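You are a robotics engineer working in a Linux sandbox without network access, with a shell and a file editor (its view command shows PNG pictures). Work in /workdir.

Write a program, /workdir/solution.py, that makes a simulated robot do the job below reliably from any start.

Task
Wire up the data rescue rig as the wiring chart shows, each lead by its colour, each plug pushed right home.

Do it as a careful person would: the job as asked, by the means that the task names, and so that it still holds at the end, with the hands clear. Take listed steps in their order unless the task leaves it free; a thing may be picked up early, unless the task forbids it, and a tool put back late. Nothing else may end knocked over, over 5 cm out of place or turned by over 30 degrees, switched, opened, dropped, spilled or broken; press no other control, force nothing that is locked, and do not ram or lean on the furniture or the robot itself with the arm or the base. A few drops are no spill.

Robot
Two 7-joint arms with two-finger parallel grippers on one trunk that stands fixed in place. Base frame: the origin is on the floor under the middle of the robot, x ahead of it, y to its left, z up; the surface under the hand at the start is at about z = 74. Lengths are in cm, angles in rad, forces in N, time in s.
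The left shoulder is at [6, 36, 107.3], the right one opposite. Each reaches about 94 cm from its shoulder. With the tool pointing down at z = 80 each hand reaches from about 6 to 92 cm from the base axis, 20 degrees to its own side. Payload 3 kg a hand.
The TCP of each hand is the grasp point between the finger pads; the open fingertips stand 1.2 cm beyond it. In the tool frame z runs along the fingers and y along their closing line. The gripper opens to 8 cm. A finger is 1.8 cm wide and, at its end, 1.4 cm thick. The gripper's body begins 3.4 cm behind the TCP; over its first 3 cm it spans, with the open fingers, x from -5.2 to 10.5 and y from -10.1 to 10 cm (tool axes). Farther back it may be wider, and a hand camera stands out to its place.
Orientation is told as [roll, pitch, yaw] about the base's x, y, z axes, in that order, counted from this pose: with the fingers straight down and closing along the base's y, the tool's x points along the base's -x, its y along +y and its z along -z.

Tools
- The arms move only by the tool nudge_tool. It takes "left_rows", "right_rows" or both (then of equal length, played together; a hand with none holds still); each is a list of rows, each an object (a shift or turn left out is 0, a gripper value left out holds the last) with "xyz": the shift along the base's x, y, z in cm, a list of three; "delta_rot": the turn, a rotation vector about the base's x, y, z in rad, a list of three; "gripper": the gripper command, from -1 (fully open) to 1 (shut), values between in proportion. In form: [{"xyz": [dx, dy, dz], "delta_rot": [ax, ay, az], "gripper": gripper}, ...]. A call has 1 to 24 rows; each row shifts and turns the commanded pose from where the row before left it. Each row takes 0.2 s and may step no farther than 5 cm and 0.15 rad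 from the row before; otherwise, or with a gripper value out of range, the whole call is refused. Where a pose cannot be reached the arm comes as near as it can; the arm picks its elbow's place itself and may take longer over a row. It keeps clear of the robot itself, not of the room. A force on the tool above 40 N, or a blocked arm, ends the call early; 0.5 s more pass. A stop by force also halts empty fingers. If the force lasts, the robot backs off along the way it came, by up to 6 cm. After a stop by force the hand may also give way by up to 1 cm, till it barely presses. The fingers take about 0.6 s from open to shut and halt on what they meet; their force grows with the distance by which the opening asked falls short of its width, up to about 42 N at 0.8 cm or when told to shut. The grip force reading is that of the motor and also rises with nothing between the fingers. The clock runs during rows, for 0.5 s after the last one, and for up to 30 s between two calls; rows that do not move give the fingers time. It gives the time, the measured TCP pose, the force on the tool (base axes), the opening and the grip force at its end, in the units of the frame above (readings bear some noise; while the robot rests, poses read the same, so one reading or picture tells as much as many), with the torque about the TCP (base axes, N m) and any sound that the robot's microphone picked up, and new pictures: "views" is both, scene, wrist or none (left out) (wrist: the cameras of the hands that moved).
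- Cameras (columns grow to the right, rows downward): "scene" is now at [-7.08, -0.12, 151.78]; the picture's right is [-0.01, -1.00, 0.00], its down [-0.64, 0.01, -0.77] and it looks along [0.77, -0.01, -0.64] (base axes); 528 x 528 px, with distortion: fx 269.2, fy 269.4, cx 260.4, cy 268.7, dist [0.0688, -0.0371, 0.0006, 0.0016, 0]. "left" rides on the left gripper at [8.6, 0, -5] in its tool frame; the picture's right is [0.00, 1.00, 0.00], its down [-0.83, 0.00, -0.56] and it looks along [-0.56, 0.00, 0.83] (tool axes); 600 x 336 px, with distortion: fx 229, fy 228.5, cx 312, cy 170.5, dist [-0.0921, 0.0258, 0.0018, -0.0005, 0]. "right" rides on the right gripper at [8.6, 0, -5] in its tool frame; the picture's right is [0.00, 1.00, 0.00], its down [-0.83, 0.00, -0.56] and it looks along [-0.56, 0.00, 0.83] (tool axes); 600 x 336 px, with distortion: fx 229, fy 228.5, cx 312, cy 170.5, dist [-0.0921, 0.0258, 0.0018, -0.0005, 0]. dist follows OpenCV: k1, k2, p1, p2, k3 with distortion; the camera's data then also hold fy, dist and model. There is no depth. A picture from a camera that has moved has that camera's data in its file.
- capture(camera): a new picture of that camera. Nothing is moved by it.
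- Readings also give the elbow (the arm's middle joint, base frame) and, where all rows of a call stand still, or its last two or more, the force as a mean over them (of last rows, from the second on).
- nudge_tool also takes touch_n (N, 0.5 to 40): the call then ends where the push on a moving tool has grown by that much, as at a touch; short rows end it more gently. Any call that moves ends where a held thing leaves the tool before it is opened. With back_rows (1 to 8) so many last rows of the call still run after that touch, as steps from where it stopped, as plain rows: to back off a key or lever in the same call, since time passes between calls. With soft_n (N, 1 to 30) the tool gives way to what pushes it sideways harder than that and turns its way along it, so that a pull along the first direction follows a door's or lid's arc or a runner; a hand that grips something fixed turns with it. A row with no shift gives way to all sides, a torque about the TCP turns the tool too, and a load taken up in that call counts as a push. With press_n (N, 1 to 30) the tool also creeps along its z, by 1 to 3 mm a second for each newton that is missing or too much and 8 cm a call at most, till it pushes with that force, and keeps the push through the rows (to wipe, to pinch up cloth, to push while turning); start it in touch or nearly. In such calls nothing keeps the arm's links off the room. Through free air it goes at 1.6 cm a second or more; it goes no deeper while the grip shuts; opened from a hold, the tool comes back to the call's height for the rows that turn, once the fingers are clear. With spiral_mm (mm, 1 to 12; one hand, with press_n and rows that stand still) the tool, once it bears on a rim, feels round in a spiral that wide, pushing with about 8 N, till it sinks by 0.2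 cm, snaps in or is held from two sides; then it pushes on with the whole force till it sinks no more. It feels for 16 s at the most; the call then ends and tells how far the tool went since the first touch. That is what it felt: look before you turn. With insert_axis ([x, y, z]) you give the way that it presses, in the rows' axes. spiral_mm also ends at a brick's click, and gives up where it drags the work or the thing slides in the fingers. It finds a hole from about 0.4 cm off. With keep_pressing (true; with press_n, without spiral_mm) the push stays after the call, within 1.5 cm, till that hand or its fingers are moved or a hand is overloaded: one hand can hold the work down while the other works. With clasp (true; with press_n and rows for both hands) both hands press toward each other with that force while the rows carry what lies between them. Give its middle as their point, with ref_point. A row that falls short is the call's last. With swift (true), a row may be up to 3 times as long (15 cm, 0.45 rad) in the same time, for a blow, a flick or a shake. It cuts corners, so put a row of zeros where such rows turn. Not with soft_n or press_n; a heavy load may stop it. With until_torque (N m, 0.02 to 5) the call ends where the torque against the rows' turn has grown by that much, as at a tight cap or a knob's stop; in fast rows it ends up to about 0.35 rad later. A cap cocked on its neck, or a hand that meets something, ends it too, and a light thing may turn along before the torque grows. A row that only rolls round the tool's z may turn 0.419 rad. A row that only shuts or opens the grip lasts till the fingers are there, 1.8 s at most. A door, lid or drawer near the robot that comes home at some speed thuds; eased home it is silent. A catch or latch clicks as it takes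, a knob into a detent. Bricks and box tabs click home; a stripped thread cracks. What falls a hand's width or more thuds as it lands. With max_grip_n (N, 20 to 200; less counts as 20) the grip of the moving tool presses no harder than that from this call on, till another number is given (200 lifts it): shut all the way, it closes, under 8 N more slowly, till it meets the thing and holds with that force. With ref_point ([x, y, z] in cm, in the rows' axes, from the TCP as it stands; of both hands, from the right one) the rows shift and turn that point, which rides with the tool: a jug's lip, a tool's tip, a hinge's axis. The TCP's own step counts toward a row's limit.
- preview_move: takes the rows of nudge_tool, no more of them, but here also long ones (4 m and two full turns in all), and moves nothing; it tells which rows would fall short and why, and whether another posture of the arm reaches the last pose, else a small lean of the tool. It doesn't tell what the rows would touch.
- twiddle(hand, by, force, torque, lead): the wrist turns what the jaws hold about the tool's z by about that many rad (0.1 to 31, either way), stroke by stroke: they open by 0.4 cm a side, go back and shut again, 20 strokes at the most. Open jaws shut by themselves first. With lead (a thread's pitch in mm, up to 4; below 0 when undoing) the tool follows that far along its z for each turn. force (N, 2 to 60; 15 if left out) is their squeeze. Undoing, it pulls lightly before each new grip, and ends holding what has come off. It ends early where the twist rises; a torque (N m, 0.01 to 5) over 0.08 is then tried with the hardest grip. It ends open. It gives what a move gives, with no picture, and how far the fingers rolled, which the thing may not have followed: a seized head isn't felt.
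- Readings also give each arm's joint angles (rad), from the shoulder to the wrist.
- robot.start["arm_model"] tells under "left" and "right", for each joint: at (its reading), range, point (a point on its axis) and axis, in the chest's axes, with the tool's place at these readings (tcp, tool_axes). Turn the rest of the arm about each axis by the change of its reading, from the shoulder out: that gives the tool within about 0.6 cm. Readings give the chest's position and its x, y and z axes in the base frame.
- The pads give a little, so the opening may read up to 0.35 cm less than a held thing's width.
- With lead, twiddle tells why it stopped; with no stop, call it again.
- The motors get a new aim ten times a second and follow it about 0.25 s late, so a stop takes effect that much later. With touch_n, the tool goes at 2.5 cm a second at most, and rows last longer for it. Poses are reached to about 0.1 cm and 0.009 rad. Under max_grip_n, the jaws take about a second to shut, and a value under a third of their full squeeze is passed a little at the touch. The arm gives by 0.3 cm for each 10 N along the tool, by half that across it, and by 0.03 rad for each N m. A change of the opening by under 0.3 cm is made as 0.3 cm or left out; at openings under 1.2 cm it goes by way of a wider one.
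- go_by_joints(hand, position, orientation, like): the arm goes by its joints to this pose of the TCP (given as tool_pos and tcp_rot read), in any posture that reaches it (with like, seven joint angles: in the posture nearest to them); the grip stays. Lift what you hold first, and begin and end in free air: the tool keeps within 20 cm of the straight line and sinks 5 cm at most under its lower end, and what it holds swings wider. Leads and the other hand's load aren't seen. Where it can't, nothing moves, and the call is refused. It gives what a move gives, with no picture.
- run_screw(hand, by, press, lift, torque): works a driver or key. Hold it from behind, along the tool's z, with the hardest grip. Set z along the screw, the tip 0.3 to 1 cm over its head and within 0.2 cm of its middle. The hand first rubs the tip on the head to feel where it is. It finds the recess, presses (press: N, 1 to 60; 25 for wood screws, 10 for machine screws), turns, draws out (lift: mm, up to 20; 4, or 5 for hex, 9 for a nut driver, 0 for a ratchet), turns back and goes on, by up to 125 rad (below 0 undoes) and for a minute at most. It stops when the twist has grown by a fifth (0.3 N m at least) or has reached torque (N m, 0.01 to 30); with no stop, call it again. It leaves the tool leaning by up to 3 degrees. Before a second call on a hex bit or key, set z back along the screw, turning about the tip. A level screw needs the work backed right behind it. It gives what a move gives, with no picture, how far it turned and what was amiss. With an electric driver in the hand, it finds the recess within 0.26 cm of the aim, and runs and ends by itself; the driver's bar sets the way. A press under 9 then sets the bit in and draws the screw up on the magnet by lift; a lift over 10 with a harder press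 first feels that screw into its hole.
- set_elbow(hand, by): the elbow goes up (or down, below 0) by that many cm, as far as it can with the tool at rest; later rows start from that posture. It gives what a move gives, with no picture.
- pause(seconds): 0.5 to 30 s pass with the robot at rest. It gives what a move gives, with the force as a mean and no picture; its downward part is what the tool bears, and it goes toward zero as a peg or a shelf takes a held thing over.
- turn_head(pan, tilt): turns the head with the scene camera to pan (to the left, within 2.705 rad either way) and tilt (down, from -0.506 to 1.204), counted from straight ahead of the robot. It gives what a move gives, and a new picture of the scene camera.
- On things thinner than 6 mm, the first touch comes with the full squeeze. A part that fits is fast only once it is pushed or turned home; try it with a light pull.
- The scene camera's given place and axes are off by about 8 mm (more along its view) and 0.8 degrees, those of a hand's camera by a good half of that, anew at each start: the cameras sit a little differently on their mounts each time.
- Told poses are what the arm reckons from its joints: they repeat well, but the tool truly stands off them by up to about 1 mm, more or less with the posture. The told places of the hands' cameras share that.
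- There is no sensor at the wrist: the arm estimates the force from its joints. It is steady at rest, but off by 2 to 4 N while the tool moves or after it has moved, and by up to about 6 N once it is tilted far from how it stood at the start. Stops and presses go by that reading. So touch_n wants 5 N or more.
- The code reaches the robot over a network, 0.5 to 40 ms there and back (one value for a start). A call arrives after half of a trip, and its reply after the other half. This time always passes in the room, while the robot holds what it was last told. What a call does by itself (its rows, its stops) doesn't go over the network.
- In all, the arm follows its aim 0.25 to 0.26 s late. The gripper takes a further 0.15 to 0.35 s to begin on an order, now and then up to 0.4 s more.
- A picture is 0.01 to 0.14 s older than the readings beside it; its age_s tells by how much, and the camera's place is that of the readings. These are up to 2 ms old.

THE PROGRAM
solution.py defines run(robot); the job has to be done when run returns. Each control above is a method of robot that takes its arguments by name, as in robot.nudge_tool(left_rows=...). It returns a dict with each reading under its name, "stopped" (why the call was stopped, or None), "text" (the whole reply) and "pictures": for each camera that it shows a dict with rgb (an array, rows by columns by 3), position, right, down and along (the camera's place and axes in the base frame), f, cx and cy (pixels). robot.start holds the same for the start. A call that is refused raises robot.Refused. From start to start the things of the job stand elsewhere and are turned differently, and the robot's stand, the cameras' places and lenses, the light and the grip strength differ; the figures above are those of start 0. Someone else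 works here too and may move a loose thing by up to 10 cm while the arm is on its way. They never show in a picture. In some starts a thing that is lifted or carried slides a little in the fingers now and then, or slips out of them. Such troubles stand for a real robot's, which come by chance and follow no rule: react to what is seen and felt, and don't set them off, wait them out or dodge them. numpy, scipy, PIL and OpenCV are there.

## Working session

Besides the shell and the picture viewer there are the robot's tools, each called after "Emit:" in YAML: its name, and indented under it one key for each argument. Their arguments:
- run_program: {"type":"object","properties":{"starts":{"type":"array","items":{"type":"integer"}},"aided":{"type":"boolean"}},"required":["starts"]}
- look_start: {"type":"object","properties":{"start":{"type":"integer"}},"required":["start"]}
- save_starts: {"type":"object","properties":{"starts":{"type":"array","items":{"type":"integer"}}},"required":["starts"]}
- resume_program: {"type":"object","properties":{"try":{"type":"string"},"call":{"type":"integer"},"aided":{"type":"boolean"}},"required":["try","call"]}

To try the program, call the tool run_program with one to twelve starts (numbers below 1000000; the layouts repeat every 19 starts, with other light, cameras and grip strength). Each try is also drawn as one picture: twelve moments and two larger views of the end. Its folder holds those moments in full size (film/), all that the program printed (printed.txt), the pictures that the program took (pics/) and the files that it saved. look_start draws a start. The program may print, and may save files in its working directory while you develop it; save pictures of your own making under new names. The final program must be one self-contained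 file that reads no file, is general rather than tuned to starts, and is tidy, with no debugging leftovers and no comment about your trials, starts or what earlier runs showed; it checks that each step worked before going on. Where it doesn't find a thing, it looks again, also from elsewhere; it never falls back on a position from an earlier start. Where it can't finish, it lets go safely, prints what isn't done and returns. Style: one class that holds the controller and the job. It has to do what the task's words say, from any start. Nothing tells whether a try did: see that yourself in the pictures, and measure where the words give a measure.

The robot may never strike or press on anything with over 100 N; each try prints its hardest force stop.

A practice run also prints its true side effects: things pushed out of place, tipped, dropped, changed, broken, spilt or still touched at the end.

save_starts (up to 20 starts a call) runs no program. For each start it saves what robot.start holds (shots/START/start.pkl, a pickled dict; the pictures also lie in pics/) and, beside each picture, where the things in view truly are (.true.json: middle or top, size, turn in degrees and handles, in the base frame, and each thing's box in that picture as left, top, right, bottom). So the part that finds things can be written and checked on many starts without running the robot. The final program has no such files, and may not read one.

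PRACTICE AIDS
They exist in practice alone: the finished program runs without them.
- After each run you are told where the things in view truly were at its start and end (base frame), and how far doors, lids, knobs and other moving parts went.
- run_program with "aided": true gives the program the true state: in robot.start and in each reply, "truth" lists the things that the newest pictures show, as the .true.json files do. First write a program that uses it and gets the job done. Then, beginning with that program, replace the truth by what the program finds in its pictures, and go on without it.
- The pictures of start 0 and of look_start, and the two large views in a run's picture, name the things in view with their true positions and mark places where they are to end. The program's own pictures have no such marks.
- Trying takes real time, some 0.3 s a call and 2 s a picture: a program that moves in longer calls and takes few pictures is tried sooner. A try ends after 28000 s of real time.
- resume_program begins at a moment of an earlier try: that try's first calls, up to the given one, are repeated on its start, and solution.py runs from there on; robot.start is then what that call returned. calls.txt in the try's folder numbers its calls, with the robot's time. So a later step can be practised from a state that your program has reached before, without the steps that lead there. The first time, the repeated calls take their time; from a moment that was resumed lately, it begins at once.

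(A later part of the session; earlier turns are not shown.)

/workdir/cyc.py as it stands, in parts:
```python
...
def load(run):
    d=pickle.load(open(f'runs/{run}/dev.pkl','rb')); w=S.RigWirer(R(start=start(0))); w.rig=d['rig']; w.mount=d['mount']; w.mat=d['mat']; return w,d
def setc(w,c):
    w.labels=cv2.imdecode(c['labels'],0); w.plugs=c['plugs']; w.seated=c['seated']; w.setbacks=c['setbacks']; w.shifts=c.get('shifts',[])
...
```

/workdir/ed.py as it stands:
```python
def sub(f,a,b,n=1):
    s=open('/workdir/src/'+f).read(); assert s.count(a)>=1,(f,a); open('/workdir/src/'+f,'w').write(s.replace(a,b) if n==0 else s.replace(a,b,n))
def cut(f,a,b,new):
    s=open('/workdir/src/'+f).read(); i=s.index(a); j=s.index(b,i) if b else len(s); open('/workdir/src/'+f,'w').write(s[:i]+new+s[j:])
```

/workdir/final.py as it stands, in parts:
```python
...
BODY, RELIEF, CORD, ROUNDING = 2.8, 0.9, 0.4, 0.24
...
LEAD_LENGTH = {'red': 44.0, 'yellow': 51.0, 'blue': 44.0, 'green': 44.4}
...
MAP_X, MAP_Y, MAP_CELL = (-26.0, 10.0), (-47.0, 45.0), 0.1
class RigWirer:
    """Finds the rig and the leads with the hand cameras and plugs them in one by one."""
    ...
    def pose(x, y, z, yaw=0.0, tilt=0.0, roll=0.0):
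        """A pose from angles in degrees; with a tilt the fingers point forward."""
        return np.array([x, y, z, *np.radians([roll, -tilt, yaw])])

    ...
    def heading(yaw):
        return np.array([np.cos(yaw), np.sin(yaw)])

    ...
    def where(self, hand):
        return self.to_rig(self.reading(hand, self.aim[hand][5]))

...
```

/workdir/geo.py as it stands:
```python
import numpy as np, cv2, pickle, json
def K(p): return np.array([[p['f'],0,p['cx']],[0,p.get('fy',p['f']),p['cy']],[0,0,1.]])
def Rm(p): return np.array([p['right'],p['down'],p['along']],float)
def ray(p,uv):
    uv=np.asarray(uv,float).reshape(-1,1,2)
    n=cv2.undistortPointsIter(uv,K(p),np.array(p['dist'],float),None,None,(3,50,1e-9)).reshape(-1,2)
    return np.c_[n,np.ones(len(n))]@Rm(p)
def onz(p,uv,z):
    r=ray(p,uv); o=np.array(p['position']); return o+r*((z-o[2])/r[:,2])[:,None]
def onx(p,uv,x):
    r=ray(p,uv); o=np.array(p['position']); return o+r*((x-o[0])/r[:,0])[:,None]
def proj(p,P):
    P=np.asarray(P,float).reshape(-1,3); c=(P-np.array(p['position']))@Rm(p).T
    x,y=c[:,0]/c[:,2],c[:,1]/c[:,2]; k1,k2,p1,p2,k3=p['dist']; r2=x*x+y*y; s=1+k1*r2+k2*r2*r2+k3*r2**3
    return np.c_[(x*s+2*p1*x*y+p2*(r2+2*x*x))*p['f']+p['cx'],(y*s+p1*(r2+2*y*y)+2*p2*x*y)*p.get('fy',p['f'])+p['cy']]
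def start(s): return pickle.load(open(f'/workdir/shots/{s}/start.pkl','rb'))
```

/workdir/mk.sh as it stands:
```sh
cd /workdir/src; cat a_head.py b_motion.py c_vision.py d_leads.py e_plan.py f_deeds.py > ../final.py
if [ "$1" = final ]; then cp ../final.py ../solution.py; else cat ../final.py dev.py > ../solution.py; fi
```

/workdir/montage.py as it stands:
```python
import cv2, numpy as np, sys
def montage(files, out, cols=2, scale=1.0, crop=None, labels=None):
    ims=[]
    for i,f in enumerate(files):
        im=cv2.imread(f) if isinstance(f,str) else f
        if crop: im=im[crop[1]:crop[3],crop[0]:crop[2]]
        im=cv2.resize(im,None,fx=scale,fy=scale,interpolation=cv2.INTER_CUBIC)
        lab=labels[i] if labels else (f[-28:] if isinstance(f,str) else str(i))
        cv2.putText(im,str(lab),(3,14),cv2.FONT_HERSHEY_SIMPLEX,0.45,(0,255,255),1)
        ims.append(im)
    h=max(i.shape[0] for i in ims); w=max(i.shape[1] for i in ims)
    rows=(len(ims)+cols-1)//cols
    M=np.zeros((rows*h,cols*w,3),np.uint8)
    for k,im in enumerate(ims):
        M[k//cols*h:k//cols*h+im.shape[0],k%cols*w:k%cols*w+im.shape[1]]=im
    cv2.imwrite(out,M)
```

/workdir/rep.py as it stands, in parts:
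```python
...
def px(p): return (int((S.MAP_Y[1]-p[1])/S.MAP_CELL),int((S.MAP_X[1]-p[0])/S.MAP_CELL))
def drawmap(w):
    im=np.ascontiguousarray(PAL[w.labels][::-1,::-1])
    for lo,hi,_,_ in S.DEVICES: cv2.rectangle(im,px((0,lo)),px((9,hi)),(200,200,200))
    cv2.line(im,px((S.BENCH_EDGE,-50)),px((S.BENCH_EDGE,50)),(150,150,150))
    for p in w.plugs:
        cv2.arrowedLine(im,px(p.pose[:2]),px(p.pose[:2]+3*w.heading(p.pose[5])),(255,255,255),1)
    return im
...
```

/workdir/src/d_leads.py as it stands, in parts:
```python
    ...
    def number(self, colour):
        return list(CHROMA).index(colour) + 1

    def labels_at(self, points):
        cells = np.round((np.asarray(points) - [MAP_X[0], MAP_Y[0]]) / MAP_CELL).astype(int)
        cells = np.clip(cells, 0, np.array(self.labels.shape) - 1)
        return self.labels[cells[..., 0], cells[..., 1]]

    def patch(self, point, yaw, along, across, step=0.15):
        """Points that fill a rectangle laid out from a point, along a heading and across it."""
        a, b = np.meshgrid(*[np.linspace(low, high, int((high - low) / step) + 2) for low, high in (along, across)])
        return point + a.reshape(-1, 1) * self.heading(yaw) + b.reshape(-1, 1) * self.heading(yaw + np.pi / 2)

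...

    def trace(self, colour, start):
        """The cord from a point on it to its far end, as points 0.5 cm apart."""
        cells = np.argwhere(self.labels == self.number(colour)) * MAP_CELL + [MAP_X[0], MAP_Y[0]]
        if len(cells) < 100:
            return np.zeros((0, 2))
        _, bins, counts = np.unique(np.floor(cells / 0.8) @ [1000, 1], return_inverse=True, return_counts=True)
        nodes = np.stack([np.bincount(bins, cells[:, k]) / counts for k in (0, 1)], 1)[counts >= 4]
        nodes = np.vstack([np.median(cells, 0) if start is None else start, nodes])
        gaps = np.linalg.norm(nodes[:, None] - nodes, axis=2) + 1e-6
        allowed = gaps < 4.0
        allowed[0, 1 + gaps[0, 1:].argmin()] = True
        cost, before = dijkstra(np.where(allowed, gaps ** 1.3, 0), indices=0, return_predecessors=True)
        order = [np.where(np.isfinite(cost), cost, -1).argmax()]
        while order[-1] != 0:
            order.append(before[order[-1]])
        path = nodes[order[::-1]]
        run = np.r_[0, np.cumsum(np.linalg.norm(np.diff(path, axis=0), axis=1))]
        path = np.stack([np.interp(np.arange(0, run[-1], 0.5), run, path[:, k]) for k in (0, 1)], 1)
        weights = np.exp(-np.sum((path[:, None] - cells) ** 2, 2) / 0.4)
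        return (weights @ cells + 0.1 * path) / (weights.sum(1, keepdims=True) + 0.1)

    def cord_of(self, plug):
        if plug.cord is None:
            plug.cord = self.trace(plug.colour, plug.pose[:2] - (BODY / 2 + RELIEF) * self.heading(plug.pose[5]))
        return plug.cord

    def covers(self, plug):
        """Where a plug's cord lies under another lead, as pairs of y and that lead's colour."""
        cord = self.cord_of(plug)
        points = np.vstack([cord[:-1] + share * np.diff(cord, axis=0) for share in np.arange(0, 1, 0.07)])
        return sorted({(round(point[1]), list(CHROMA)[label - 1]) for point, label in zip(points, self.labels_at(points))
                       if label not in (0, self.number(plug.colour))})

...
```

```bash
cd /workdir; cat src/f_deeds.py; cat src/dev.py
```

```text
    # ---------------------------------------------------------------- deeds

    def approach(self, hand, pose, opening, settle=0):
        """Sends the other hand out of the way and brings this one over a place and down to the pose."""
        other = next(name for name in SIDE if name != hand)
        self.move({other: [self.rest_pose(other)]}, slack=5.0)
        self.move({hand: [self.at_height(pose, max(TRAVEL_Z, pose[2])), pose]}, opening=opening, settle=settle)

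    def feel(self, hand, poses, step, force):
        """Moves until the hand meets something; True if it went all the way."""
        try:
            self.move({hand: poses}, step=step, touch_n=force)
        except RuntimeError:
            return False
        return True

    def lower(self, hand, pose, slant=0.0):
        """Sets the fingers down, and stops if they meet something; gives the arm's offset there."""
        offset = self.reach(hand, pose + [-slant, 0, 2.6, 0, 0, 0])
        heights = (2.1, 1.6, 1.2, 0.85, 0.55, 0.35, 0.2, 0.1, 0.0, 0.0)
        self.feel(hand, [pose + offset + [-slant * min(z, 1), 0, z, 0, 0, 0] for z in heights], 0.6, 12.0)
        error = self.where(hand) - pose
        if np.linalg.norm(error[:2]) > 0.35 or error[2] > 0.2:
            raise RuntimeError(f'the {hand} hand did not get down to its place')
        return offset

    def rake(self, plan):
        hand = plan.hand
        self.approach(hand, self.at_height(plan.pose - [0.4, 0, 0, 0, 0, 0], 10.0), 0.0)
        end = plan.end + self.lower(hand, plan.pose, slant=0.4)
        for _ in range(3):
            if self.feel(hand, [end], 1.0, 15.0):
                break
            self.move({hand: [self.aimed(hand, z=0.1)]})
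            end[2] += 0.1
        self.move({hand: [self.aimed(hand, 0.6, 0, 0.1), self.aimed(hand, 0.6, 0, 3.0)]}, step=1.5)

    def carry(self, plan):
        hand = plan.hand
        self.approach(hand, self.at_height(plan.pose, 10.0), plan.opening)
        self.lower(hand, plan.pose)
        self.grip(hand, 0.0)
        if not 0.25 * plan.width < self.width(hand) < plan.width + 0.5:
            self.grip(hand, plan.opening)
            raise RuntimeError(f'the {plan.plug.colour} lead is not in the fingers')
        self.move({hand: plan.path}, step=1.5, touch_n=12.0)
        self.grip(hand, plan.width + 1.4)

    def take(self, plan):
        """Takes a plug by its body; gives its pose in the hand's frame."""
        hand, plug, kind = plan.hand, plan.plug, self.kind(plan.plug.colour)
        opening, yaw = kind.width + 1.0, self.easiest(hand, plug.pose)[0][5]
        hover = self.pose(*(plug.pose[:2] + 3.5 * self.heading(yaw)), 9.0, np.degrees(yaw), -10)
        hover[2] += max(self.lack(hover, opening) + 1.0, 0)
        self.approach(hand, hover, opening, settle=2)
        pose, misfit = self.fit_plug(self.look(hand), plug.colour, plug.pose, (0.5, 0.5, 0, 0, 0, 0.3))
        if misfit > 0.25 or np.linalg.norm(pose[:2] - plug.pose[:2]) > 0.8:
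            raise RuntimeError(f'the {plug.colour} plug is no longer where it was')
        pose[5] = yaw + self.wrapped(pose[5] - yaw)
        grasp = self.grasp_pose(pose, plan.gap)
        self.move({hand: [self.at_height(grasp, hover[2])]}, step=3.0)
        self.lower(hand, grasp)
        self.grip(hand, 0.0)
        if kind.height < kind.width and abs(self.width(hand) + 0.08 - kind.height) < 0.08:
            self.move({hand: [self.aimed(hand, z=1.2)]}, step=0.6)
            self.grip(hand, opening)
            raise RuntimeError(f'the {plug.colour} plug stood on its edge')
        if not -0.2 < self.width(hand) - kind.width < 0.12:
            self.grip(hand, opening)
            raise RuntimeError(f'the {plug.colour} plug is not squarely in the fingers')
        now = self.where(hand)
        along = (pose[:2] - now[:2]) @ self.heading(now[5])
        lying = np.r_[now[:2] + along * self.heading(now[5]), kind.height / 2, 0, 0, now[5]]
        return self.compose(self.inverse(now), lying)

    def draw_through(self, hand, pose, socket):
        """Pulls the held plug's lead along, then brings the slack back in a bow."""
        self.feel(hand, [self.at_height(self.aimed(hand), min(pose[2], TRAVEL_Z + 1)), pose], 2.0, 8.0)
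        now = self.aimed(hand)
        inside = self.pose(now[0], np.clip(now[1] - 6.0 * np.sign(now[5]), -42, 42), now[2], 0.0, GRASP_TILT)
        self.move({hand: [inside, self.pose(-11.0, SOCKETS[socket][0], CARRY_Z + 1.5, 0.0, GRASP_TILT)]}, step=2.0)

    def inspect(self, hand, colour, held):
        """Looks how the plug sits in the fingers; gives its pose in the hand's frame."""
        view, now = self.look(hand), self.where(hand)
        expected = self.compose(now, held)
        pose, misfit = self.fit_plug(view, colour, expected, (0, 0.1, 0.3, 0, 0.1, 0))
        if misfit > 0.3 or self.width(hand) < self.kind(colour).width - 0.3:
            raise RuntimeError(f'the {colour} plug has slipped')
        if abs(pose[2] - expected[2]) < 0.17 and abs(pose[4] - expected[4]) < 0.07:
            pose[2:] = expected[2:]
        return self.compose(self.inverse(now), pose)

    def holding_at(self, held, colour, tip):
        """The hand's pose that holds the plug square to the devices with its tip at this point."""
        pitch = np.clip(0.0, held[4] - np.radians(15), held[4])
        if abs(pitch) > np.radians(8):
            raise RuntimeError(f'the {colour} plug has turned in the fingers')
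        plug = self.compose(np.r_[tip, 0, pitch, 0], self.pose(-BODY / 2 - self.kind(colour).tip, 0, 0))
        return self.compose(plug, self.inverse(held))

    def push(self, hand, start, offset, depth, gentle=False, snapped=False):
        """Pushes the held plug on in steps until it stands firm, then eases off. At the pose start its
        tip is at the socket's mouth; depth counts from there. A gentle push ends early where the tip
        has not entered. Gives whether the plug snapped home, and the depth reached."""
        idle, command, load = self.force(hand)[0], depth, 0.0
        while command < 3.5 and load < (19.0 if snapped else 13.0 if gentle and depth < 0.15 else 27.0):
            command += min(0.25, (30.0 - load) / STIFFNESS)
            self.move({hand: [start + offset + [command, 0, 0, 0, 0, 0]]}, settle=1, slack=2.0)
            snapped = snapped or self.heard_snap()
            load, depth = idle - self.force(hand)[0], self.where(hand)[0] - start[0]
        self.move({hand: [self.aimed(hand, x=min(8.0 - load, 0) / STIFFNESS)]}, settle=1, slack=2.0)
        return snapped or self.heard_snap(), depth

    def heard_snap(self):
        return 'snap' in str(self.state.get('heard'))

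    def plug_in(self, plan):
        hand, colour, socket = plan.hand, plan.plug.colour, plan.socket
        held = self.take(plan)
        mouth = np.array([0.0, SOCKETS[socket][0], SOCKET_Z])
        ready = self.holding_at(held, colour, mouth - [4.0, 0, 0])
        if plan.draw is not None:
            self.draw_through(hand, plan.draw, socket)
        self.move({hand: [self.at_height(self.aimed(hand), CARRY_Z), self.at_height(ready, CARRY_Z), ready]},
                  step=2.0, settle=2, touch_n=14.0)
        for up, gentle in ((0, True), (0, False), (0.2, True), (-0.2, True)):
            held = self.inspect(hand, colour, held)
            start = self.holding_at(held, colour, mouth + [0, 0, up])
            before = start - [1.5, 0, 0, 0, 0, 0]
            offset = self.reach(hand, before, step=1.5)
            self.move({hand: [before + offset + [0.6, 0, 0, 0, 0, 0]]}, step=0.3, settle=1)
            offset[1:3] += (start - self.where(hand))[1:3] / 2
            snapped, depth = self.push(hand, start, offset, -0.9, gentle)
            if snapped:
                self.grip(hand, self.kind(colour).width + 1.0)
                self.seated[socket] = Record(colour=colour, first=None, pushes=0, pressed=False, loose=False)
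                self.shifts = [entry for entry in self.shifts if entry[0] != colour]
                return
            self.move({hand: [before - [1.0, 0, 0, 0, 0, 0]]}, step=1.0, settle=2)
            held = self.compose(held, self.pose(-depth, 0, 0))
        raise RuntimeError(f'the {colour} plug does not go into {socket}')

    def press_home(self, socket):
        """Takes hold of a plug that is in and pushes it until it stands firm."""
        seat, home = self.seated[socket], self.home_pose(socket)
        kind, out = self.kind(seat.colour), max(seat.out, 0.0)
        seat.pushes, seat.first = seat.pushes + 1, None
        grasp = self.grasp_pose(home - [out, 0, 0, 0, 0, 0], SOCKET_Z - kind.height / 2 + 0.1)
        hand = min(SIDE, key=lambda hand: self.strain(hand, grasp) + 0.01 * abs(home[1] - 25 * SIDE[hand]))
        self.approach(hand, self.at_height(grasp, 10.0), kind.width + 1.0)
        offset = self.lower(hand, grasp)
        self.grip(hand, 0.0)
        if abs(self.width(hand) - kind.width) < 0.3:
            self.push(hand, grasp - [kind.tip - out, 0, 0, 0, 0, 0], offset, kind.tip - out, snapped=out < 0.3)
        self.grip(hand, kind.width + 1.0)
        self.rise(hand)

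    def let_go(self, hand):
        """Lays down on the mat whatever the hand still holds."""
        if self.state[hand + '_grasp_force'] < 10.0 or not 0.1 < self.width(hand) < 2.5:
            return
        now = self.aimed(hand)
        place = self.low_pose((np.clip(now[0], -18.0, -13.5), np.clip(now[1], -39, 39)), now[5], GRASP_TILT, 0.5)
        self.feel(hand, [self.at_height(place, now[2] + 1.0)], 1.5, 10.0)
        self.feel(hand, [self.at_height(self.aimed(hand), place[2])], 1.5, 10.0)
        self.grip(hand, self.width(hand) + 1.2)

    def withdraw(self):
        """Brings both hands up, and into the ready posture if they have strayed from it."""
        for hand in SIDE:
            self.rise(hand)
        for hand in SIDE:
            joints = np.abs(self.state[hand + '_joint angles'])
            if joints[0] > 1.4 or joints[2] > 0.9 or joints[4] > 1.0:
                self.straighten(hand)

    # ---------------------------------------------------------------- the job

    def step(self):
        """Looks, and does one deed; False once there is nothing left that can be done."""
        self.withdraw()
        for shift in (0.0, 5.0, -5.0):
            self.survey(shift)
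            complete = len(self.seated) == 2 * len(WIRING)
            doubtful = [socket for socket, seat in self.seated.items()
                        if seat.loose and seat.pushes < 6 or complete and not seat.pressed and seat.pushes < 6]
            for socket in sorted(doubtful, key=SOCKETS.get):
                self.press_home(socket)
                self.seated[socket].pressed = complete
            if doubtful:
                return True
            plan = self.choose()
            if plan is not None or complete:
                break
        if plan is None:
            return False
        for seat in self.seated.values():
            seat.pressed = False
        if plan.deed != 'grasp':
            self.shifts.append((plan.plug.colour, plan.deed))
        try:
            {'grasp': self.plug_in, 'carry': self.carry, 'rake': self.rake}[plan.deed](plan)
        except RuntimeError:
            self.setbacks.append((plan.plug.colour, plan.deed, plan.point))
            raise
        return True

    def work(self):
        if not self.calibrate():
            print('Not done: the rig was not found.')
            return
        for _ in range(45):
            try:
                if not self.step():
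                    break
            except (RuntimeError, self.robot.Refused) as trouble:
                print('Trying again:', trouble)
                for hand in SIDE:
                    self.let_go(hand)
        self.withdraw()
        self.move({hand: [self.rest_pose(hand)] for hand in SIDE}, opening=8.0, slack=10.0)
        missing = [f'{colour} into {socket}' for colour, sockets in WIRING.items() for socket in sockets
                   if socket not in self.seated or self.seated[socket].loose]
        print('Not done: ' + ', '.join(missing) if missing else 'All eight plugs are home.')


def run(robot):
    RigWirer(robot).work()


# ---- development only
import time as _t, pickle as _p, traceback as _tb
_log=open('log.txt','w')
def L(*a): print(*a,file=_log,flush=True)
np.set_printoptions(precision=2,suppress=True,linewidth=200)
def D(p): return np.r_[p[:3],np.degrees(p[3:])].round(2)
class Dev(RigWirer):
    n=0; cyc=0
    def look(s,hand):
        r=s.robot.capture(camera=hand); pic=r['pictures'][hand]; s.truth=r.get('truth',[])
        v=s.place(Record(hand=hand,picture=pic,rgb=pic['rgb'],shares=None,n=s.n),s.rig,s.mount[hand]); s.n+=1
        return v
    def fit_plug(s,view,colour,guess,spread):
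        r=super().fit_plug(view,colour,guess,spread)
        if not any(view is v for v in s.views):
            L('   fit pic',view.n,colour,'guess',D(guess),'->',D(r[0]),round(r[1],2))
            for t in s.truth:
                if t['name']==colour+' plug':
                    q=s.to_rig(np.r_[t['centre'],0,np.radians(t['tilt']-90),np.radians(t['yaw']+90)])
                    if np.linalg.norm(q[:3]-guess[:3])<4: L('      true',D(q),t['foot_top_z'])
            s.fits.append((view.n,colour,guess,r[0],r[1],spread))
        return r
    def find_socket(s,view,name,radius):
        r=super().find_socket(view,name,radius)
        if s.views: L('   socket',name,None if r is None else r-(0,SOCKETS[name][0],SOCKET_Z))
        return r
    def move(s,paths,**k):
        try: super().move(paths,**k)
        finally:
            for h in paths:
                if len(paths)==1: L('     %.1f'%s.state['time'],h,D(s.where(h)),'lag',(s.aimed(h)-s.where(h))[:3],'F',s.force(h).round(0),s.width(h),np.array(s.state[h+'_joint angles']).round(1),s.state.get('heard') or '',s.state['stopped'] or '')
    def grip(s,h,o,**k):
        super().grip(h,o,**k); L('     grip',h,s.width(h),s.state[h+'_grasp_force'],s.state.get('heard') or '',s.state['stopped'] or '')
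    def straighten(s,h): L('   straighten',h); super().straighten(h)
    def push(s,*a,**k):
        L('   start push',D(a[1])); r=super().push(*a,**k); L('   push',r); s.story.append('%.2f'%(r[1]-a[3]) if k else '.' if r[0] else 'x'); return r
    def press_home(s,k): L('   again',k,vars(s.seated[k])); s.story.append(' A' if s.seated[k].loose else ' p'); return super().press_home(k)
    def choose(s):
        t=_t.process_time(); p=super().choose()
        L('CYCLE',s.cyc,'t',s.state['time'],'pic',s.views[0].n,'cpu %.1f'%(_t.process_time()-t),'seats',' '.join('%s%.2f/%.2f'%(v.colour[0],v.out,v.misfit) for k,v in s.seated.items()))
        L('  plugs',[(q.colour[0],*D(q.pose)[[0,1,5]].round(1).tolist(),round(float(q.misfit),2)) for q in s.plugs])
        if p:
            L('  PLAN',p.deed,p.plug.colour,D(p.plug.pose),'cost %.1f'%p.cost,{k:(D(v) if k in('pose','end') or k=='draw' and v is not None else D(v[-1]) if k=='path' else v) for k,v in vars(p).items() if k not in('plug','deed','cost','point')})
            s.story.append(' %d:%s-%s'%(s.cyc,'d' if getattr(p,'draw',None) is not None else 'B' if getattr(p,'width',0)>0.5 else p.deed[0],p.plug.colour[0]))
        s.cycles.append(dict(pic=s.views[0].n,labels=cv2.imencode('.png',s.labels)[1],plugs=s.plugs,plan=p,seated={k:Record(**vars(v)) for k,v in s.seated.items()},setbacks=list(s.setbacks),shifts=list(s.shifts))); s.cyc+=1
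        s.dump()
        return p
    def step(s):
        try: return super().step()
        except (RuntimeError,s.robot.Refused) as e: L('  TROUBLE',e); s.story.append('!'); raise
    def dump(s): _p.dump(dict(rig=s.rig,mount=s.mount,mat=s.mat,cycles=s.cycles,fits=s.fits),open('dev.pkl','wb'))
def run(robot):
    w=Dev(robot); w.fits=[]; w.cycles=[]; w.story=[]; w.truth=[]
    try: w.work()
    finally: w.dump(); print(''.join(w.story))
```

```bash
cd /workdir; cat cyc.py; echo ----; cat t14.py; echo ----; cat seg.sh; ls runs | tail -30; grep -E "^CYCLE|PLAN|TROUBLE" runs/014_start40/log.txt | cut -c1-260 | head -60
```

```text
import sys,pickle,cv2,numpy as np
from rep import *
def load(run):
    d=pickle.load(open(f'runs/{run}/dev.pkl','rb')); w=S.RigWirer(R(start=start(0))); w.rig=d['rig']; w.mount=d['mount']; w.mat=d['mat']; return w,d
def setc(w,c):
    w.labels=cv2.imdecode(c['labels'],0); w.plugs=c['plugs']; w.seated=c['seated']; w.setbacks=c['setbacks']; w.shifts=c.get('shifts',[])
if __name__=='__main__':
    run=sys.argv[1]; w,d=load(run); a=int(sys.argv[2]) if len(sys.argv)>2 else 0; b=int(sys.argv[3]) if len(sys.argv)>3 else 99
    ims=[];lab=[]
    for i,c in list(enumerate(d['cycles']))[a:b]:
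        setc(w,c); ims.append(drawplan(w,drawmap(w),c['plan'])[40:]); p=c['plan']; lab.append(f'{i} '+(f'{p.deed} {p.plug.colour}' if p else ''))
    montage(ims,'v/cyc.png',cols=3,scale=0.55,labels=lab)
----
from cyc import *
run=sys.argv[1]; w,d=load(run); F=pics(run); c=d['cycles'][int(sys.argv[2])]; setc(w,c); w.views=[view(w,f) for f in F[c['pic']:c['pic']+4]]
w.chart_mat(); E=w.errands(); O=w.orders(E)
for k,((q,s),o) in enumerate(zip(E,O)): print(q.colour,q.pose[:2].round(1),s,round(o[0],1),{a:round(float(b),1) for a,b in o[1].items()},w.covers(q))
p=w.choose(); print(p.deed,p.plug.colour,p.plug.pose[:2],round(p.cost,1),getattr(p,'draw',None))
----
# seg.sh run cycle [cols]
awk -v c="$2" '/^CYCLE/{p=($2==c)} p' runs/$1/log.txt | grep -v "^  plugs" | cut -c1-${3:-200}
010_start0
010_start9
011_start0
011_start9
012_start1
012_start2
012_start3
012_start4
012_start5
012_start6
012_start7
012_start8
013_start28
013_start29
013_start30
013_start31
013_start32
013_start33
013_start34
013_start35
013_start36
013_start37
014_start39
014_start40
014_start44
014_start46
014_start47
014_start53
014_start55
014_start56
CYCLE 0 t 17.4 pic 10 cpu 0.0 seats 
  PLAN grasp red [-17.8   -6.11   0.6    0.     0.   -99.2 ] cost 0.0 {'socket': 'dock 12 V', 'hand': 'left', 'gap': 0.15, 'draw': None}
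CYCLE 1 t 68.2 pic 16 cpu 0.2 seats r-0.15/0.15
  PLAN grasp yellow [-10.86  22.52   0.6    0.     0.    85.54] cost 0.4 {'socket': 'supply 19 V', 'hand': 'left', 'gap': 0.15, 'draw': None}
CYCLE 2 t 111.7 pic 22 cpu 0.2 seats r-0.13/0.14 y-0.06/0.11
  PLAN grasp yellow [-13.8  -21.64   0.6    0.     0.   -91.73] cost 0.0 {'socket': 'cloner 19 V', 'hand': 'left', 'gap': 0.15, 'draw': None}
CYCLE 3 t 162.3 pic 28 cpu 0.5 seats r-0.09/0.14 y-0.07/0.11 y-0.05/0.11
  PLAN carry red [-10.24  43.43   0.6    0.     0.    58.93] cost 4.3 {'hand': 'left', 'pose': array([-12.19,  40.25,   1.39,   0.  , -10.  ,  60.53]), 'opening': 1.5, 'width': 0.4, 'path': array([-13.75,  34.64,   1.61,   0.  ,  -4.  ,  86.17])}
CYCLE 4 t 186.9 pic 32 cpu 0.0 seats r-0.15/0.14 y-0.07/0.11 y-0.06/0.12
  PLAN grasp red [-13.13  38.04   0.6    0.     0.    52.68] cost 0.0 {'socket': 'supply 12 V', 'hand': 'left', 'gap': 0.15, 'draw': None}
CYCLE 5 t 230.1 pic 38 cpu 0.3 seats r-0.10/0.13 y-0.05/0.11 y-0.10/0.11 r-0.06/0.13
  PLAN rake blue [ -5.1  -23.85   0.5    0.     0.   -88.8 ] cost 6.0 {'hand': 'right', 'pose': array([ -3.86, -20.06,   1.43,   0.  , -16.  ,   0.  ]), 'end': array([-12.52, -20.06,   1.37,   0.  , -10.  ,   0.  ])}
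CYCLE 6 t 251.1 pic 42 cpu 0.0 seats r-0.11/0.13 y-0.04/0.10 y-0.07/0.12 r-0.03/0.13
  PLAN grasp blue [-13.21 -23.8    0.5    0.     0.   -95.31] cost 0.6 {'socket': 'cloner SOURCE', 'hand': 'left', 'gap': 0.42, 'draw': array([-16. , -32. ,  11.1,   0. ,  -6. , -90. ])}
CYCLE 7 t 305.6 pic 48 cpu 0.4 seats r-0.12/0.14 y-0.07/0.10 y-0.05/0.12 r-0.06/0.13 b-0.08/0.11
  PLAN carry green [-10.2  -36.41   0.65   0.     0.   -64.36] cost 4.8 {'hand': 'right', 'pose': array([-11.82, -33.  ,   1.31,   0.  ,  -4.  , 115.05]), 'opening': 1.5, 'width': 0.4, 'path': array([-13.49, -32.61,   1.61,   0.  ,  -4.  ,  89.85])}
CYCLE 8 t 329.3 pic 52 cpu 0.2 seats r-0.11/0.14 y-0.03/0.10 y-0.04/0.11 r-0.03/0.12 b-0.09/0.12
  PLAN grasp green [-14.08 -36.66   0.65   0.     0.   -82.49] cost 0.6 {'socket': 'store LAN', 'hand': 'right', 'gap': 0.15, 'draw': array([-16.  , -53.  ,  18.73,   0.  ,  -6.  , -90.  ])}
CYCLE 9 t 395.2 pic 58 cpu 0.4 seats r-0.12/0.14 y-0.04/0.10 y-0.07/0.12 r-0.04/0.12 b-0.08/0.09 g-0.04/0.10
  PLAN carry green [-13.45 -14.22   0.6    0.     0.    60.23] cost 4.2 {'hand': 'right', 'pose': array([-15.23, -17.02,   1.31,   0.  ,  -4.  ,  76.42]), 'opening': np.float64(2.0530694955377387), 'width': 0.4, 'path': array([-13.73, -23.01,   1.61,   0.  ,  
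CYCLE 10 t 418.6 pic 62 cpu 0.2 seats r-0.12/0.14 y-0.07/0.10 y-0.11/0.11 r-0.05/0.13 b-0.12/0.10 g-0.00/0.10
  PLAN carry blue [-14.46 -20.31   0.6    0.     0.    -1.03] cost 4.6 {'hand': 'left', 'pose': array([-17.17, -18.98,   1.31,   0.  ,  -4.  , -72.86]), 'opening': 1.5, 'width': 0.4, 'path': array([-16.69, -10.52,   1.61,   0.  ,  -4.  , -91.67])}
CYCLE 11 t 444.3 pic 66 cpu 0.2 seats r-0.12/0.15 y-0.06/0.10 y-0.12/0.10 r-0.03/0.14 b-0.14/0.10 g0.00/0.10
  PLAN grasp green [-13.22 -19.33   0.65   0.     0.    55.15] cost 0.0 {'socket': 'cloner LAN', 'hand': 'right', 'gap': 0.15, 'draw': None}
CYCLE 12 t 487.1 pic 72 cpu 0.2 seats r-0.09/0.14 y-0.07/0.10 y-0.07/0.11 r-0.07/0.14 b-0.09/0.09 g-0.03/0.10 g-0.10/0.07
  PLAN carry blue [-2.35 -4.24  0.5   0.    0.    2.02] cost 10.1 {'hand': 'right', 'pose': array([-6.48, -8.5 ,  1.31,  0.  , -4.  , 10.16]), 'opening': np.float64(2.0530694955377387), 'width': 0.4, 'path': array([-19.47, -13.27,   1.61,   0.  ,  -4.  ,  40.1
  TROUBLE the blue lead is not in the fingers
CYCLE 13 t 504.3 pic 76 cpu 0.2 seats r-0.10/0.15 y-0.06/0.10 y-0.06/0.11 r-0.03/0.14 b-0.08/0.10 g0.01/0.10 g-0.09/0.07
  PLAN carry blue [-2.37 -4.27  0.5   0.    0.    1.39] cost 11.3 {'hand': 'right', 'pose': array([ -8.73, -10.3 ,   1.31,   0.  ,  -4.  ,  40.58]), 'opening': 1.5, 'width': 0.4, 'path': array([-20.99, -15.05,   1.61,   0.  ,  -4.  ,  46.08])}
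  TROUBLE the blue lead is not in the fingers
CYCLE 14 t 522.0 pic 80 cpu 0.2 seats r-0.11/0.14 y-0.04/0.10 y-0.08/0.11 r-0.04/0.14 b-0.11/0.10 g0.03/0.10 g-0.10/0.07
  PLAN carry blue [-2.35 -4.26  0.5   0.    0.    1.62] cost 14.7 {'hand': 'right', 'pose': array([-6.48, -8.52,  1.31,  0.  , -4.  ,  9.05]), 'opening': np.float64(2.0530694955377387), 'width': 0.4, 'path': array([-19.49, -13.25,   1.61,   0.  ,  -4.  ,  39.8
  TROUBLE the blue lead is not in the fingers
CYCLE 15 t 539.7 pic 84 cpu 0.2 seats r-0.12/0.14 y-0.04/0.11 y-0.05/0.11 r-0.03/0.13 b-0.09/0.10 g-0.00/0.09 g-0.08/0.07
  PLAN carry blue [-2.36 -4.29  0.5   0.    0.    1.21] cost 15.9 {'hand': 'right', 'pose': array([ -8.72, -10.32,   1.31,   0.  ,  -4.  ,  40.67]), 'opening': 1.5, 'width': 0.4, 'path': array([-20.96, -15.1 ,   1.61,   0.  ,  -4.  ,  46.28])}
  TROUBLE the blue lead is not in the fingers
CYCLE 16 t 557.9 pic 88 cpu 0.2 seats r-0.13/0.14 y-0.08/0.10 y-0.09/0.11 r-0.07/0.14 b-0.11/0.10 g0.03/0.10 g-0.13/0.07
  PLAN carry blue [-2.31 -4.28  0.5   0.    0.    1.17] cost 19.3 {'hand': 'right', 'pose': array([-6.44, -8.53,  1.31,  0.  , -4.  ,  9.59]), 'opening': np.float64(2.0530694955377387), 'width': 0.4, 'path': array([-19.44, -13.33,   1.61,   0.  ,  -4.  ,  40.4
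  TROUBLE the blue lead is not in the fingers
CYCLE 17 t 577.0 pic 92 cpu 0.2 seats r-0.14/0.15 y-0.09/0.11 y-0.08/0.11 r-0.08/0.14 b-0.11/0.09 g0.00/0.10 g-0.11/0.07
  PLAN carry blue [-2.34 -4.26  0.5   0.    0.    1.65] cost 20.5 {'hand': 'right', 'pose': array([ -8.74, -10.32,   1.31,   0.  ,  -4.  ,  40.58]), 'opening': 1.5, 'width': 0.4, 'path': array([-21.  , -15.03,   1.61,   0.  ,  -4.  ,  46.03])}
  TROUBLE the blue lead is not in the fingers
CYCLE 18 t 596.0 pic 96 cpu 0.2 seats r-0.13/0.15 y-0.10/0.10 y-0.08/0.10 r-0.09/0.14 b-0.09/0.10 g-0.01/0.10 g-0.11/0.07
  PLAN carry blue [-2.36 -4.27  0.5   0.    0.    1.53] cost 23.9 {'hand': 'right', 'pose': array([-6.45, -8.51,  1.31,  0.  , -4.  ,  8.92]), 'opening': np.float64(2.0530694955377387), 'width': 0.4, 'path': array([-19.44, -13.32,   1.61,   0.  ,  -4.  ,  40.3
  TROUBLE the blue lead is not in the fingers
CYCLE 19 t 614.5 pic 100 cpu 0.2 seats r-0.15/0.13 y-0.07/0.10 y-0.09/0.11 r-0.06/0.13 b-0.10/0.10 g-0.07/0.10 g-0.11/0.07
  PLAN carry blue [-2.35 -4.28  0.5   0.    0.    1.26] cost 25.1 {'hand': 'right', 'pose': array([ -8.72, -10.31,   1.31,   0.  ,  -4.  ,  40.58]), 'opening': 1.5, 'width': 0.4, 'path': array([-20.98, -15.07,   1.61,   0.  ,  -4.  ,  46.14])}
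  TROUBLE the blue lead is not in the fingers
CYCLE 20 t 632.0 pic 104 cpu 0.2 seats r-0.12/0.13 y-0.08/0.11 y-0.07/0.11 r-0.08/0.14 b-0.09/0.10 g-0.02/0.10 g-0.10/0.07
  PLAN carry blue [-2.36 -4.27  0.5   0.    0.    1.42] cost 28.5 {'hand': 'right', 'pose': array([-6.44, -8.51,  1.31,  0.  , -4.  ,  9.14]), 'opening': np.float64(2.0530694955377387), 'width': 0.4, 'path': array([-19.44, -13.33,   1.61,   0.  ,  -4.  ,  40.4
  TROUBLE the blue lead is not in the fingers
CYCLE 21 t 652.0 pic 108 cpu 0.2 seats r-0.11/0.14 y-0.06/0.10 y-0.08/0.10 r-0.04/0.13 b-0.09/0.10 g0.01/0.10 g-0.11/0.07
  PLAN carry blue [-2.34 -4.27  0.5   0.    0.    1.37] cost 29.7 {'hand': 'right', 'pose': array([ -8.69, -10.32,   1.31,   0.  ,  -4.  ,  40.77]), 'opening': 1.5, 'width': 0.4, 'path': array([-20.89, -15.14,   1.61,   0.  ,  -4.  ,  46.8 ])}
  TROUBLE the blue lead is not in the fingers
CYCLE 22 t 670.0 pic 112 cpu 0.2 seats r-0.13/0.15 y-0.05/0.10 y-0.07/0.11 r-0.03/0.14 b-0.09/0.11 g-0.01/0.10 g-0.10/0.07
  PLAN carry blue [-2.36 -4.27  0.5   0.    0.    1.27] cost 33.1 {'hand': 'right', 'pose': array([-6.48, -8.52,  1.31,  0.  , -4.  ,  8.74]), 'opening': np.float64(2.0530694955377387), 'width': 0.4, 'path': array([-19.47, -13.29,   1.61,   0.  ,  -4.  ,  40.1
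  TROUBLE the blue lead is not in the fingers
CYCLE 23 t 687.2 pic 116 cpu 0.2 seats r-0.09/0.14 y-0.07/0.10 y-0.07/0.10 r-0.05/0.14 b-0.06/0.10 g0.03/0.09 g-0.11/0.07
  PLAN carry blue [-2.36 -4.26  0.5   0.    0.    1.39] cost 34.3 {'hand': 'right', 'pose': array([ -8.74, -10.31,   1.31,   0.  ,  -4.  ,  40.69]), 'opening': 1.5, 'width': 0.4, 'path': array([-20.97, -15.06,   1.61,   0.  ,  -4.  ,  46.26])}
  TROUBLE the blue lead is not in the fingers
```

```bash
cd /workdir; cat rep.py; python cyc.py 014_start40 7 13
```

```text
import glob,json,cv2,numpy as np,os,sys,pickle
from types import SimpleNamespace as R
import final as S
from geo import start
from montage import montage
np.set_printoptions(precision=3,suppress=True,linewidth=170)
def pic(f):
    p=json.load(open(f[:-4]+'.json')); p['rgb']=np.ascontiguousarray(cv2.imread(f)[:,:,::-1]); h='left' if 'left' in os.path.basename(f) else 'right'
    return R(hand=h,picture=p,rgb=p['rgb'],shares=None,file=f)
def pics(run): return [f for f in sorted(glob.glob(f'runs/{run}/pics/*.png')) if 'scene' not in f and not os.path.basename(f).startswith('000_')]
def wirer(run):
    w=S.RigWirer(R(start=start(0))); F=pics(run)
    w.rig=w.find_rig([pic(f) for f in F[:2]]); V=[pic(f) for f in F[2:10]]; assert w.fit_rig(V)
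    return w,F,V
def view(w,f):
    v=pic(f); return w.place(v,w.rig,w.mount[v.hand])
PAL=np.array([(70,70,70),(0,0,255),(0,220,255),(255,120,0),(0,200,0)],np.uint8)
def px(p): return (int((S.MAP_Y[1]-p[1])/S.MAP_CELL),int((S.MAP_X[1]-p[0])/S.MAP_CELL))
def drawmap(w):
    im=np.ascontiguousarray(PAL[w.labels][::-1,::-1])
    for lo,hi,_,_ in S.DEVICES: cv2.rectangle(im,px((0,lo)),px((9,hi)),(200,200,200))
    cv2.line(im,px((S.BENCH_EDGE,-50)),px((S.BENCH_EDGE,50)),(150,150,150))
    for p in w.plugs:
        cv2.arrowedLine(im,px(p.pose[:2]),px(p.pose[:2]+3*w.heading(p.pose[5])),(255,255,255),1)
    return im
def outline(w,v,colour,pose,half=4.0,size=300):
    k=w.kind(colour); sg=np.stack(np.meshgrid(*[(-0.5,0.5)]*3),-1).reshape(-1,3)
    c=w.project(v,pose[:3]); sc=v.picture['f']/((pose[:3]-v.origin)@v.axes[2]); z=size/(2*half*sc)
    M=np.array([[z,0,size/2-z*c[0]],[0,z,size/2-z*c[1]]]); im=cv2.warpAffine(np.ascontiguousarray(v.rgb[:,:,::-1]),M,(size,size),flags=cv2.INTER_CUBIC)
    for B in (sg*(S.BODY,k.width,k.height),sg*(S.RELIEF,0.6,0.5)-((S.BODY+S.RELIEF)/2,0,0)):
        q=(w.project(v,pose[:3]+B@w.axes(pose).T)-c)*z+size/2
        cv2.polylines(im,[cv2.convexHull((q*16).astype(np.int32))],True,(255,255,255),1,cv2.LINE_AA,4)
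    return im
def drawplan(w,im,p):
    if p is None: return im
    def hand(pose,o,c):
        for sd in(-1,1):
            q=[pose[:2]+a*w.heading(pose[5])+sd*b*w.heading(pose[5]+np.pi/2) for a,b in((-.9,o/2),(.9,o/2),(.9,o/2+1.4),(-.9,o/2+1.4))]
            cv2.polylines(im,[np.array([px(k) for k in q])],True,c,1)
    if p.deed=='grasp': hand(w.grasp_pose(p.plug.pose,0),w.kind(p.plug.colour).width+1,(255,255,255)); cv2.line(im,px(p.point),px((0,S.SOCKETS[p.socket][0])),(160,160,160))
    if getattr(p,'draw',None) is not None: cv2.arrowedLine(im,px(p.point),px(p.draw),(255,0,255),1)
    if p.deed=='carry': hand(p.pose,p.opening,(255,255,255)); hand(p.path[-1],0.4,(255,0,255))
    if p.deed=='rake': hand(p.pose,0,(255,255,255)); hand(p.end,0,(255,0,255))
    return im
```

View /workdir/v/cyc.png

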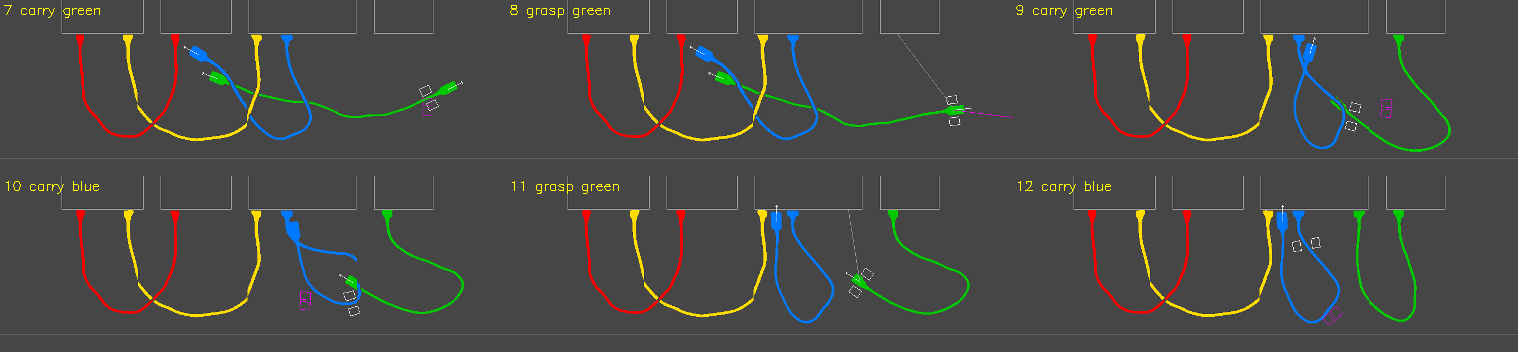

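```bash
cd /workdir; bash mk.sh; cat > t19.py <<'E'
from cyc import *
run=sys.argv[1]; w,d=load(run); c=d['cycles'][int(sys.argv[2])]; setc(w,c)
for q in w.plugs:
    q.cord=None
    print(q.colour,q.pose[[0,1,5]]); print(w.cord_of(q)[::3].round(1).tolist())
E
python t19.py 014_start40 12; python t19.py 014_start40 10; python t19.py 014_start40 9
```

```text
blue [-2.347 -4.242  0.035]
[[-4.6, -4.3], [-4.0, -5.4], [-4.4, -7.3], [-5.7, -8.0], [-6.9, -8.8], [-8.0, -9.7], [-9.1, -10.6], [-10.2, -11.6], [-11.3, -12.5], [-12.5, -13.4], [-13.7, -14.2], [-15.2, -14.4], [-16.6, -13.9], [-17.7, -13.1]]
green [-13.486 -19.273   1.015]
[[-14.9, -21.3], [-15.6, -22.4], [-16.3, -23.7], [-17.0, -25.0], [-17.5, -26.3], [-18.1, -27.7], [-18.5, -29.1], [-18.8, -30.5], [-18.9, -32.0], [-18.7, -33.5], [-18.3, -34.9], [-17.6, -36.2], [-16.8, -37.4], [-15.7, -38.4], [-14.4, -39.1], [-13.0, -38.9], [-11.9, -38.0], [-11.2, -36.7], [-10.7, -35.3], [-10.1, -34.0], [-9.5, -32.7], [-9.1, -31.2], [-8.5, -29.9], [-7.8, -28.6], [-6.9, -27.4], [-5.9, -26.5], [-4.6, -25.8], [-3.2, -25.5], [-1.6, -25.4]]
blue [-3.701 -9.179 -0.308]
[[-5.8, -8.4], [-7.3, -8.2], [-8.7, -7.6], [-10.1, -7.2], [-11.5, -6.7], [-13.0, -6.5], [-14.5, -6.5], [-16.0, -6.9], [-17.3, -7.4], [-18.6, -8.1], [-19.8, -9.0], [-20.6, -10.2], [-20.9, -11.7]]
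```

```bash
cd /workdir; cp final.py old_final.py; cat > e1.py <<'E'
from ed import *
cut('d_leads.py','    def trace(self','    def covers(self','''    def trace(self, colour, start, yaw=None):
        """The cord from a point on it to its far end, as points 0.5 cm apart: the longest smooth
        way along its colour that sets out with about this heading and does not double back."""
        own = self.labels == self.number(colour)
        away = cv2.distanceTransform((~own).astype(np.uint8), cv2.DIST_L2, 3) * MAP_CELL
        gain = np.minimum(cv2.GaussianBlur(own.astype(np.float32), (0, 0), 2.0) / 0.6, 1.0) - np.minimum(away, 0.8)
        gain = np.where(own | (self.labels == 0), gain, np.maximum(gain, 0.0))
        yaws = np.radians(np.arange(0, 360, 10.0)) if yaw is None else yaw + np.radians(np.arange(-30, 31, 10.0))
        paths, scores = np.tile(start, (len(yaws), 1, 1)), np.zeros(len(yaws))
        turns, best = np.radians([-32, -20, -11, -5, 0, 5, 11, 20, 32]), (3.0, np.zeros((0, 2)))
        for _ in range(int(2 * LEAD_LENGTH[colour]) - 6):
            parents, yaws = np.repeat(np.arange(len(yaws)), len(turns)), (yaws[:, None] + turns).ravel()
            points = paths[parents, -1] + 0.5 * self.heading(yaws).T
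            gains = gain[self.cells(points)]
            again = (abs(paths[parents, :-4] - points[:, None]).max(2) < 0.45).any(1)
            scores = (scores[:, None] - 5.0 * turns ** 2).ravel() + np.where(again, np.minimum(gains, -0.2), gains)
            order = np.argsort(-scores)
            states = np.round(np.c_[points / 0.3, yaws / 0.3])[order] @ [1e6, 1e3, 1]
            keep = order[np.sort(np.unique(states, return_index=True)[1])[:100]]
            paths = np.concatenate([paths[parents[keep]], points[keep, None]], 1)
            yaws, scores = yaws[keep], scores[keep]
            if scores[0] > best[0]:
                best = scores[0], paths[0]
            elif scores[0] < best[0] - 8.0:
                break
        return best[1]

    def cord_of(self, plug):
        if plug.cord is None:
            rear = plug.pose[:2] - (BODY / 2 + RELIEF) * self.heading(plug.pose[5])
            plug.cord = self.trace(plug.colour, rear, plug.pose[5] + np.pi)
        return plug.cord

''')
cut('d_leads.py','    def labels_at(self','    def patch(self','''    def cells(self, points):
        cells = np.round((np.asarray(points) - [MAP_X[0], MAP_Y[0]]) / MAP_CELL).astype(int)
        cells = np.clip(cells, 0, np.array(self.labels.shape) - 1)
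        return cells[..., 0], cells[..., 1]

    def labels_at(self, points):
        return self.labels[self.cells(points)]

''')
E
python e1.py; bash mk.sh; cat > t20.py <<'E'
from cyc import *
import old_final as O, time
ims=[];lab=[];T=0;N=0
for run in sorted(os.listdir('runs')):
    if run[:3] not in sys.argv[1].split(','): continue
    w,d=load(run); o=O.RigWirer(R(start=start(0)))
    for i,c in enumerate(d['cycles']):
        if run=='014_start40' and 13<i<37: continue
        setc(w,c); setc(o,c)
        for q in w.plugs:
            q.cord=None; a=o.cord_of(q); q.cord=None; t=time.time(); b=w.cord_of(q); T+=time.time()-t; N+=1
            n=min(len(a),len(b),66)
            dev=np.linalg.norm(b[:n,None]-a[None],axis=2).min(1).max() if n else 99
            if dev>1.0 or min(len(a),66)-n>6 or min(len(b),66)-n>6:
                im=drawmap(w)
                cv2.polylines(im,[np.array([px(p) for p in a])],False,(255,0,255),1) if len(a) else 0
                cv2.polylines(im,[np.array([px(p) for p in b])],False,(255,255,255),1) if len(b) else 0
                x=np.clip(px((0,np.r_[a[:,1],b[:,1]].mean()))[0],200,720); ims.append(im[90:,x-200:x+200]); lab.append(f'{run[9:]}/{i} {q.colour[0]} {len(a)} {len(b)}')
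print(N,len(ims),T/N); print(lab)
k=int(sys.argv[2]) if len(sys.argv)>2 else 0
montage(ims[k:k+20],'v/tr.png',cols=4,scale=1,labels=lab[k:k+20])
E
python t20.py 012,013,014
```

```text
1467 152 0.11346950430242725
['1/4 y 104 97', '1/4 y 104 97', '1/5 y 104 97', '1/5 y 104 97', '1/6 y 105 97', '1/6 y 104 97', '1/7 y 104 97', '1/7 y 104 97', '1/8 y 60 97', '1/8 y 16 97', '1/9 r 57 83', '1/9 r 10 83', '1/9 y 16 97', '1/9 y 59 97', '1/10 y 59 97', '1/10 y 22 97', '1/11 y 59 97', '1/11 y 22 97', '1/12 y 59 97', '1/12 y 22 97', '1/13 y 22 97', '1/13 y 59 97', '1/14 y 59 97', '1/14 y 22 97', '1/15 y 24 97', '1/15 y 34 97', '1/16 y 102 97', '4/1 r 73 73', '4/1 b 97 0', '4/2 r 73 73', '4/2 b 97 0', '5/4 y 76 96', '5/5 y 76 97', '6/0 y 49 97', '6/0 y 28 97', '6/0 g 50 83', '6/0 g 12 83', '6/1 r 12 83', '6/1 y 49 97', '6/1 y 28 97', '6/1 g 50 83', '6/1 g 12 83', '6/2 r 13 83', '6/2 g 55 83', '6/2 g 9 83', '6/3 g 54 83', '6/3 g 9 83', '6/4 g 8 83', '7/7 g 88 83', '29/0 y 22 97', '29/1 y 23 97', '29/2 y 8 97', '29/3 y 8 97', '29/4 y 8 97', '30/1 r 11 83', '31/0 g 9 83', '31/0 g 56 83', '31/1 b 49 83', '31/1 b 22 83', '31/2 y 45 97', '31/2 y 43 97', '31/3 y 42 97', '31/3 y 44 97', '31/4 y 44 97', '31/4 y 41 97', '31/5 b 31 83', '31/5 b 37 83', '31/6 b 37 83', '31/6 b 31 83', '32/16 y 50 97', '34/0 g 26 81', '34/1 g 27 81', '34/2 g 26 81', '34/4 b 59 83', '34/4 b 10 83', '35/3 r 55 83', '35/3 r 16 83', '35/4 r 17 83', '35/5 r 17 83', '35/6 r 17 83', '35/7 r 18 83', '35/8 r 16 83', '35/9 r 17 83', '35/10 r 17 83', '35/11 r 16 83', '35/12 r 16 83', '36/1 y 71 71', '36/2 y 71 71', '36/3 y 71 71', '37/14 y 101 97', '39/11 b 52 44', '40/9 b 38 83', '40/11 b 42 83', '40/12 b 42 83', '40/13 b 42 83', '40/37 b 46 83', '40/38 b 45 83', '40/39 y 57 56', '40/42 y 30 97', '44/0 y 49 97', '44/0 y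 28 97', '44/0 g 50 83', '44/0 g 12 83', '44/1 r 11 83', '44/1 y 49 97', '44/1 y 27 97', '44/1 g 50 83', '44/1 g 12 83', '44/2 r 11 83', '44/2 g 53 83', '44/2 g 9 83', '44/3 g 54 83', '44/3 g 9 83', '44/4 g 89 83', '47/1 b 79 83', '47/1 b 79 83', '47/2 b 79 83', '47/2 b 79 83', '47/3 b 79 83', '47/3 b 80 83', '47/4 b 79 66', '47/4 b 79 83', '47/5 b 77 83', '53/0 g 26 82', '53/1 g 26 82', '53/2 g 25 82', '55/1 y 71 70', '55/2 y 70 70', '55/3 y 71 71', '55/4 b 52 83', '55/4 b 18 83', '56/8 b 8 83', '56/10 r 76 8', '56/10 b 8 83', '56/11 r 34 81', '56/11 r 35 83', '56/11 b 8 83', '56/12 r 46 83', '56/12 r 45 83', '56/13 r 82 83', '56/13 r 74 83', '56/14 r 82 83', '56/14 r 73 83', '56/14 b 8 83', '56/15 r 81 83', '56/16 r 81 83', '56/17 r 81 83', '56/18 r 79 83', '56/19 r 73 83', '56/19 r 80 83', '56/20 r 79 83', '56/20 r 71 83']
```

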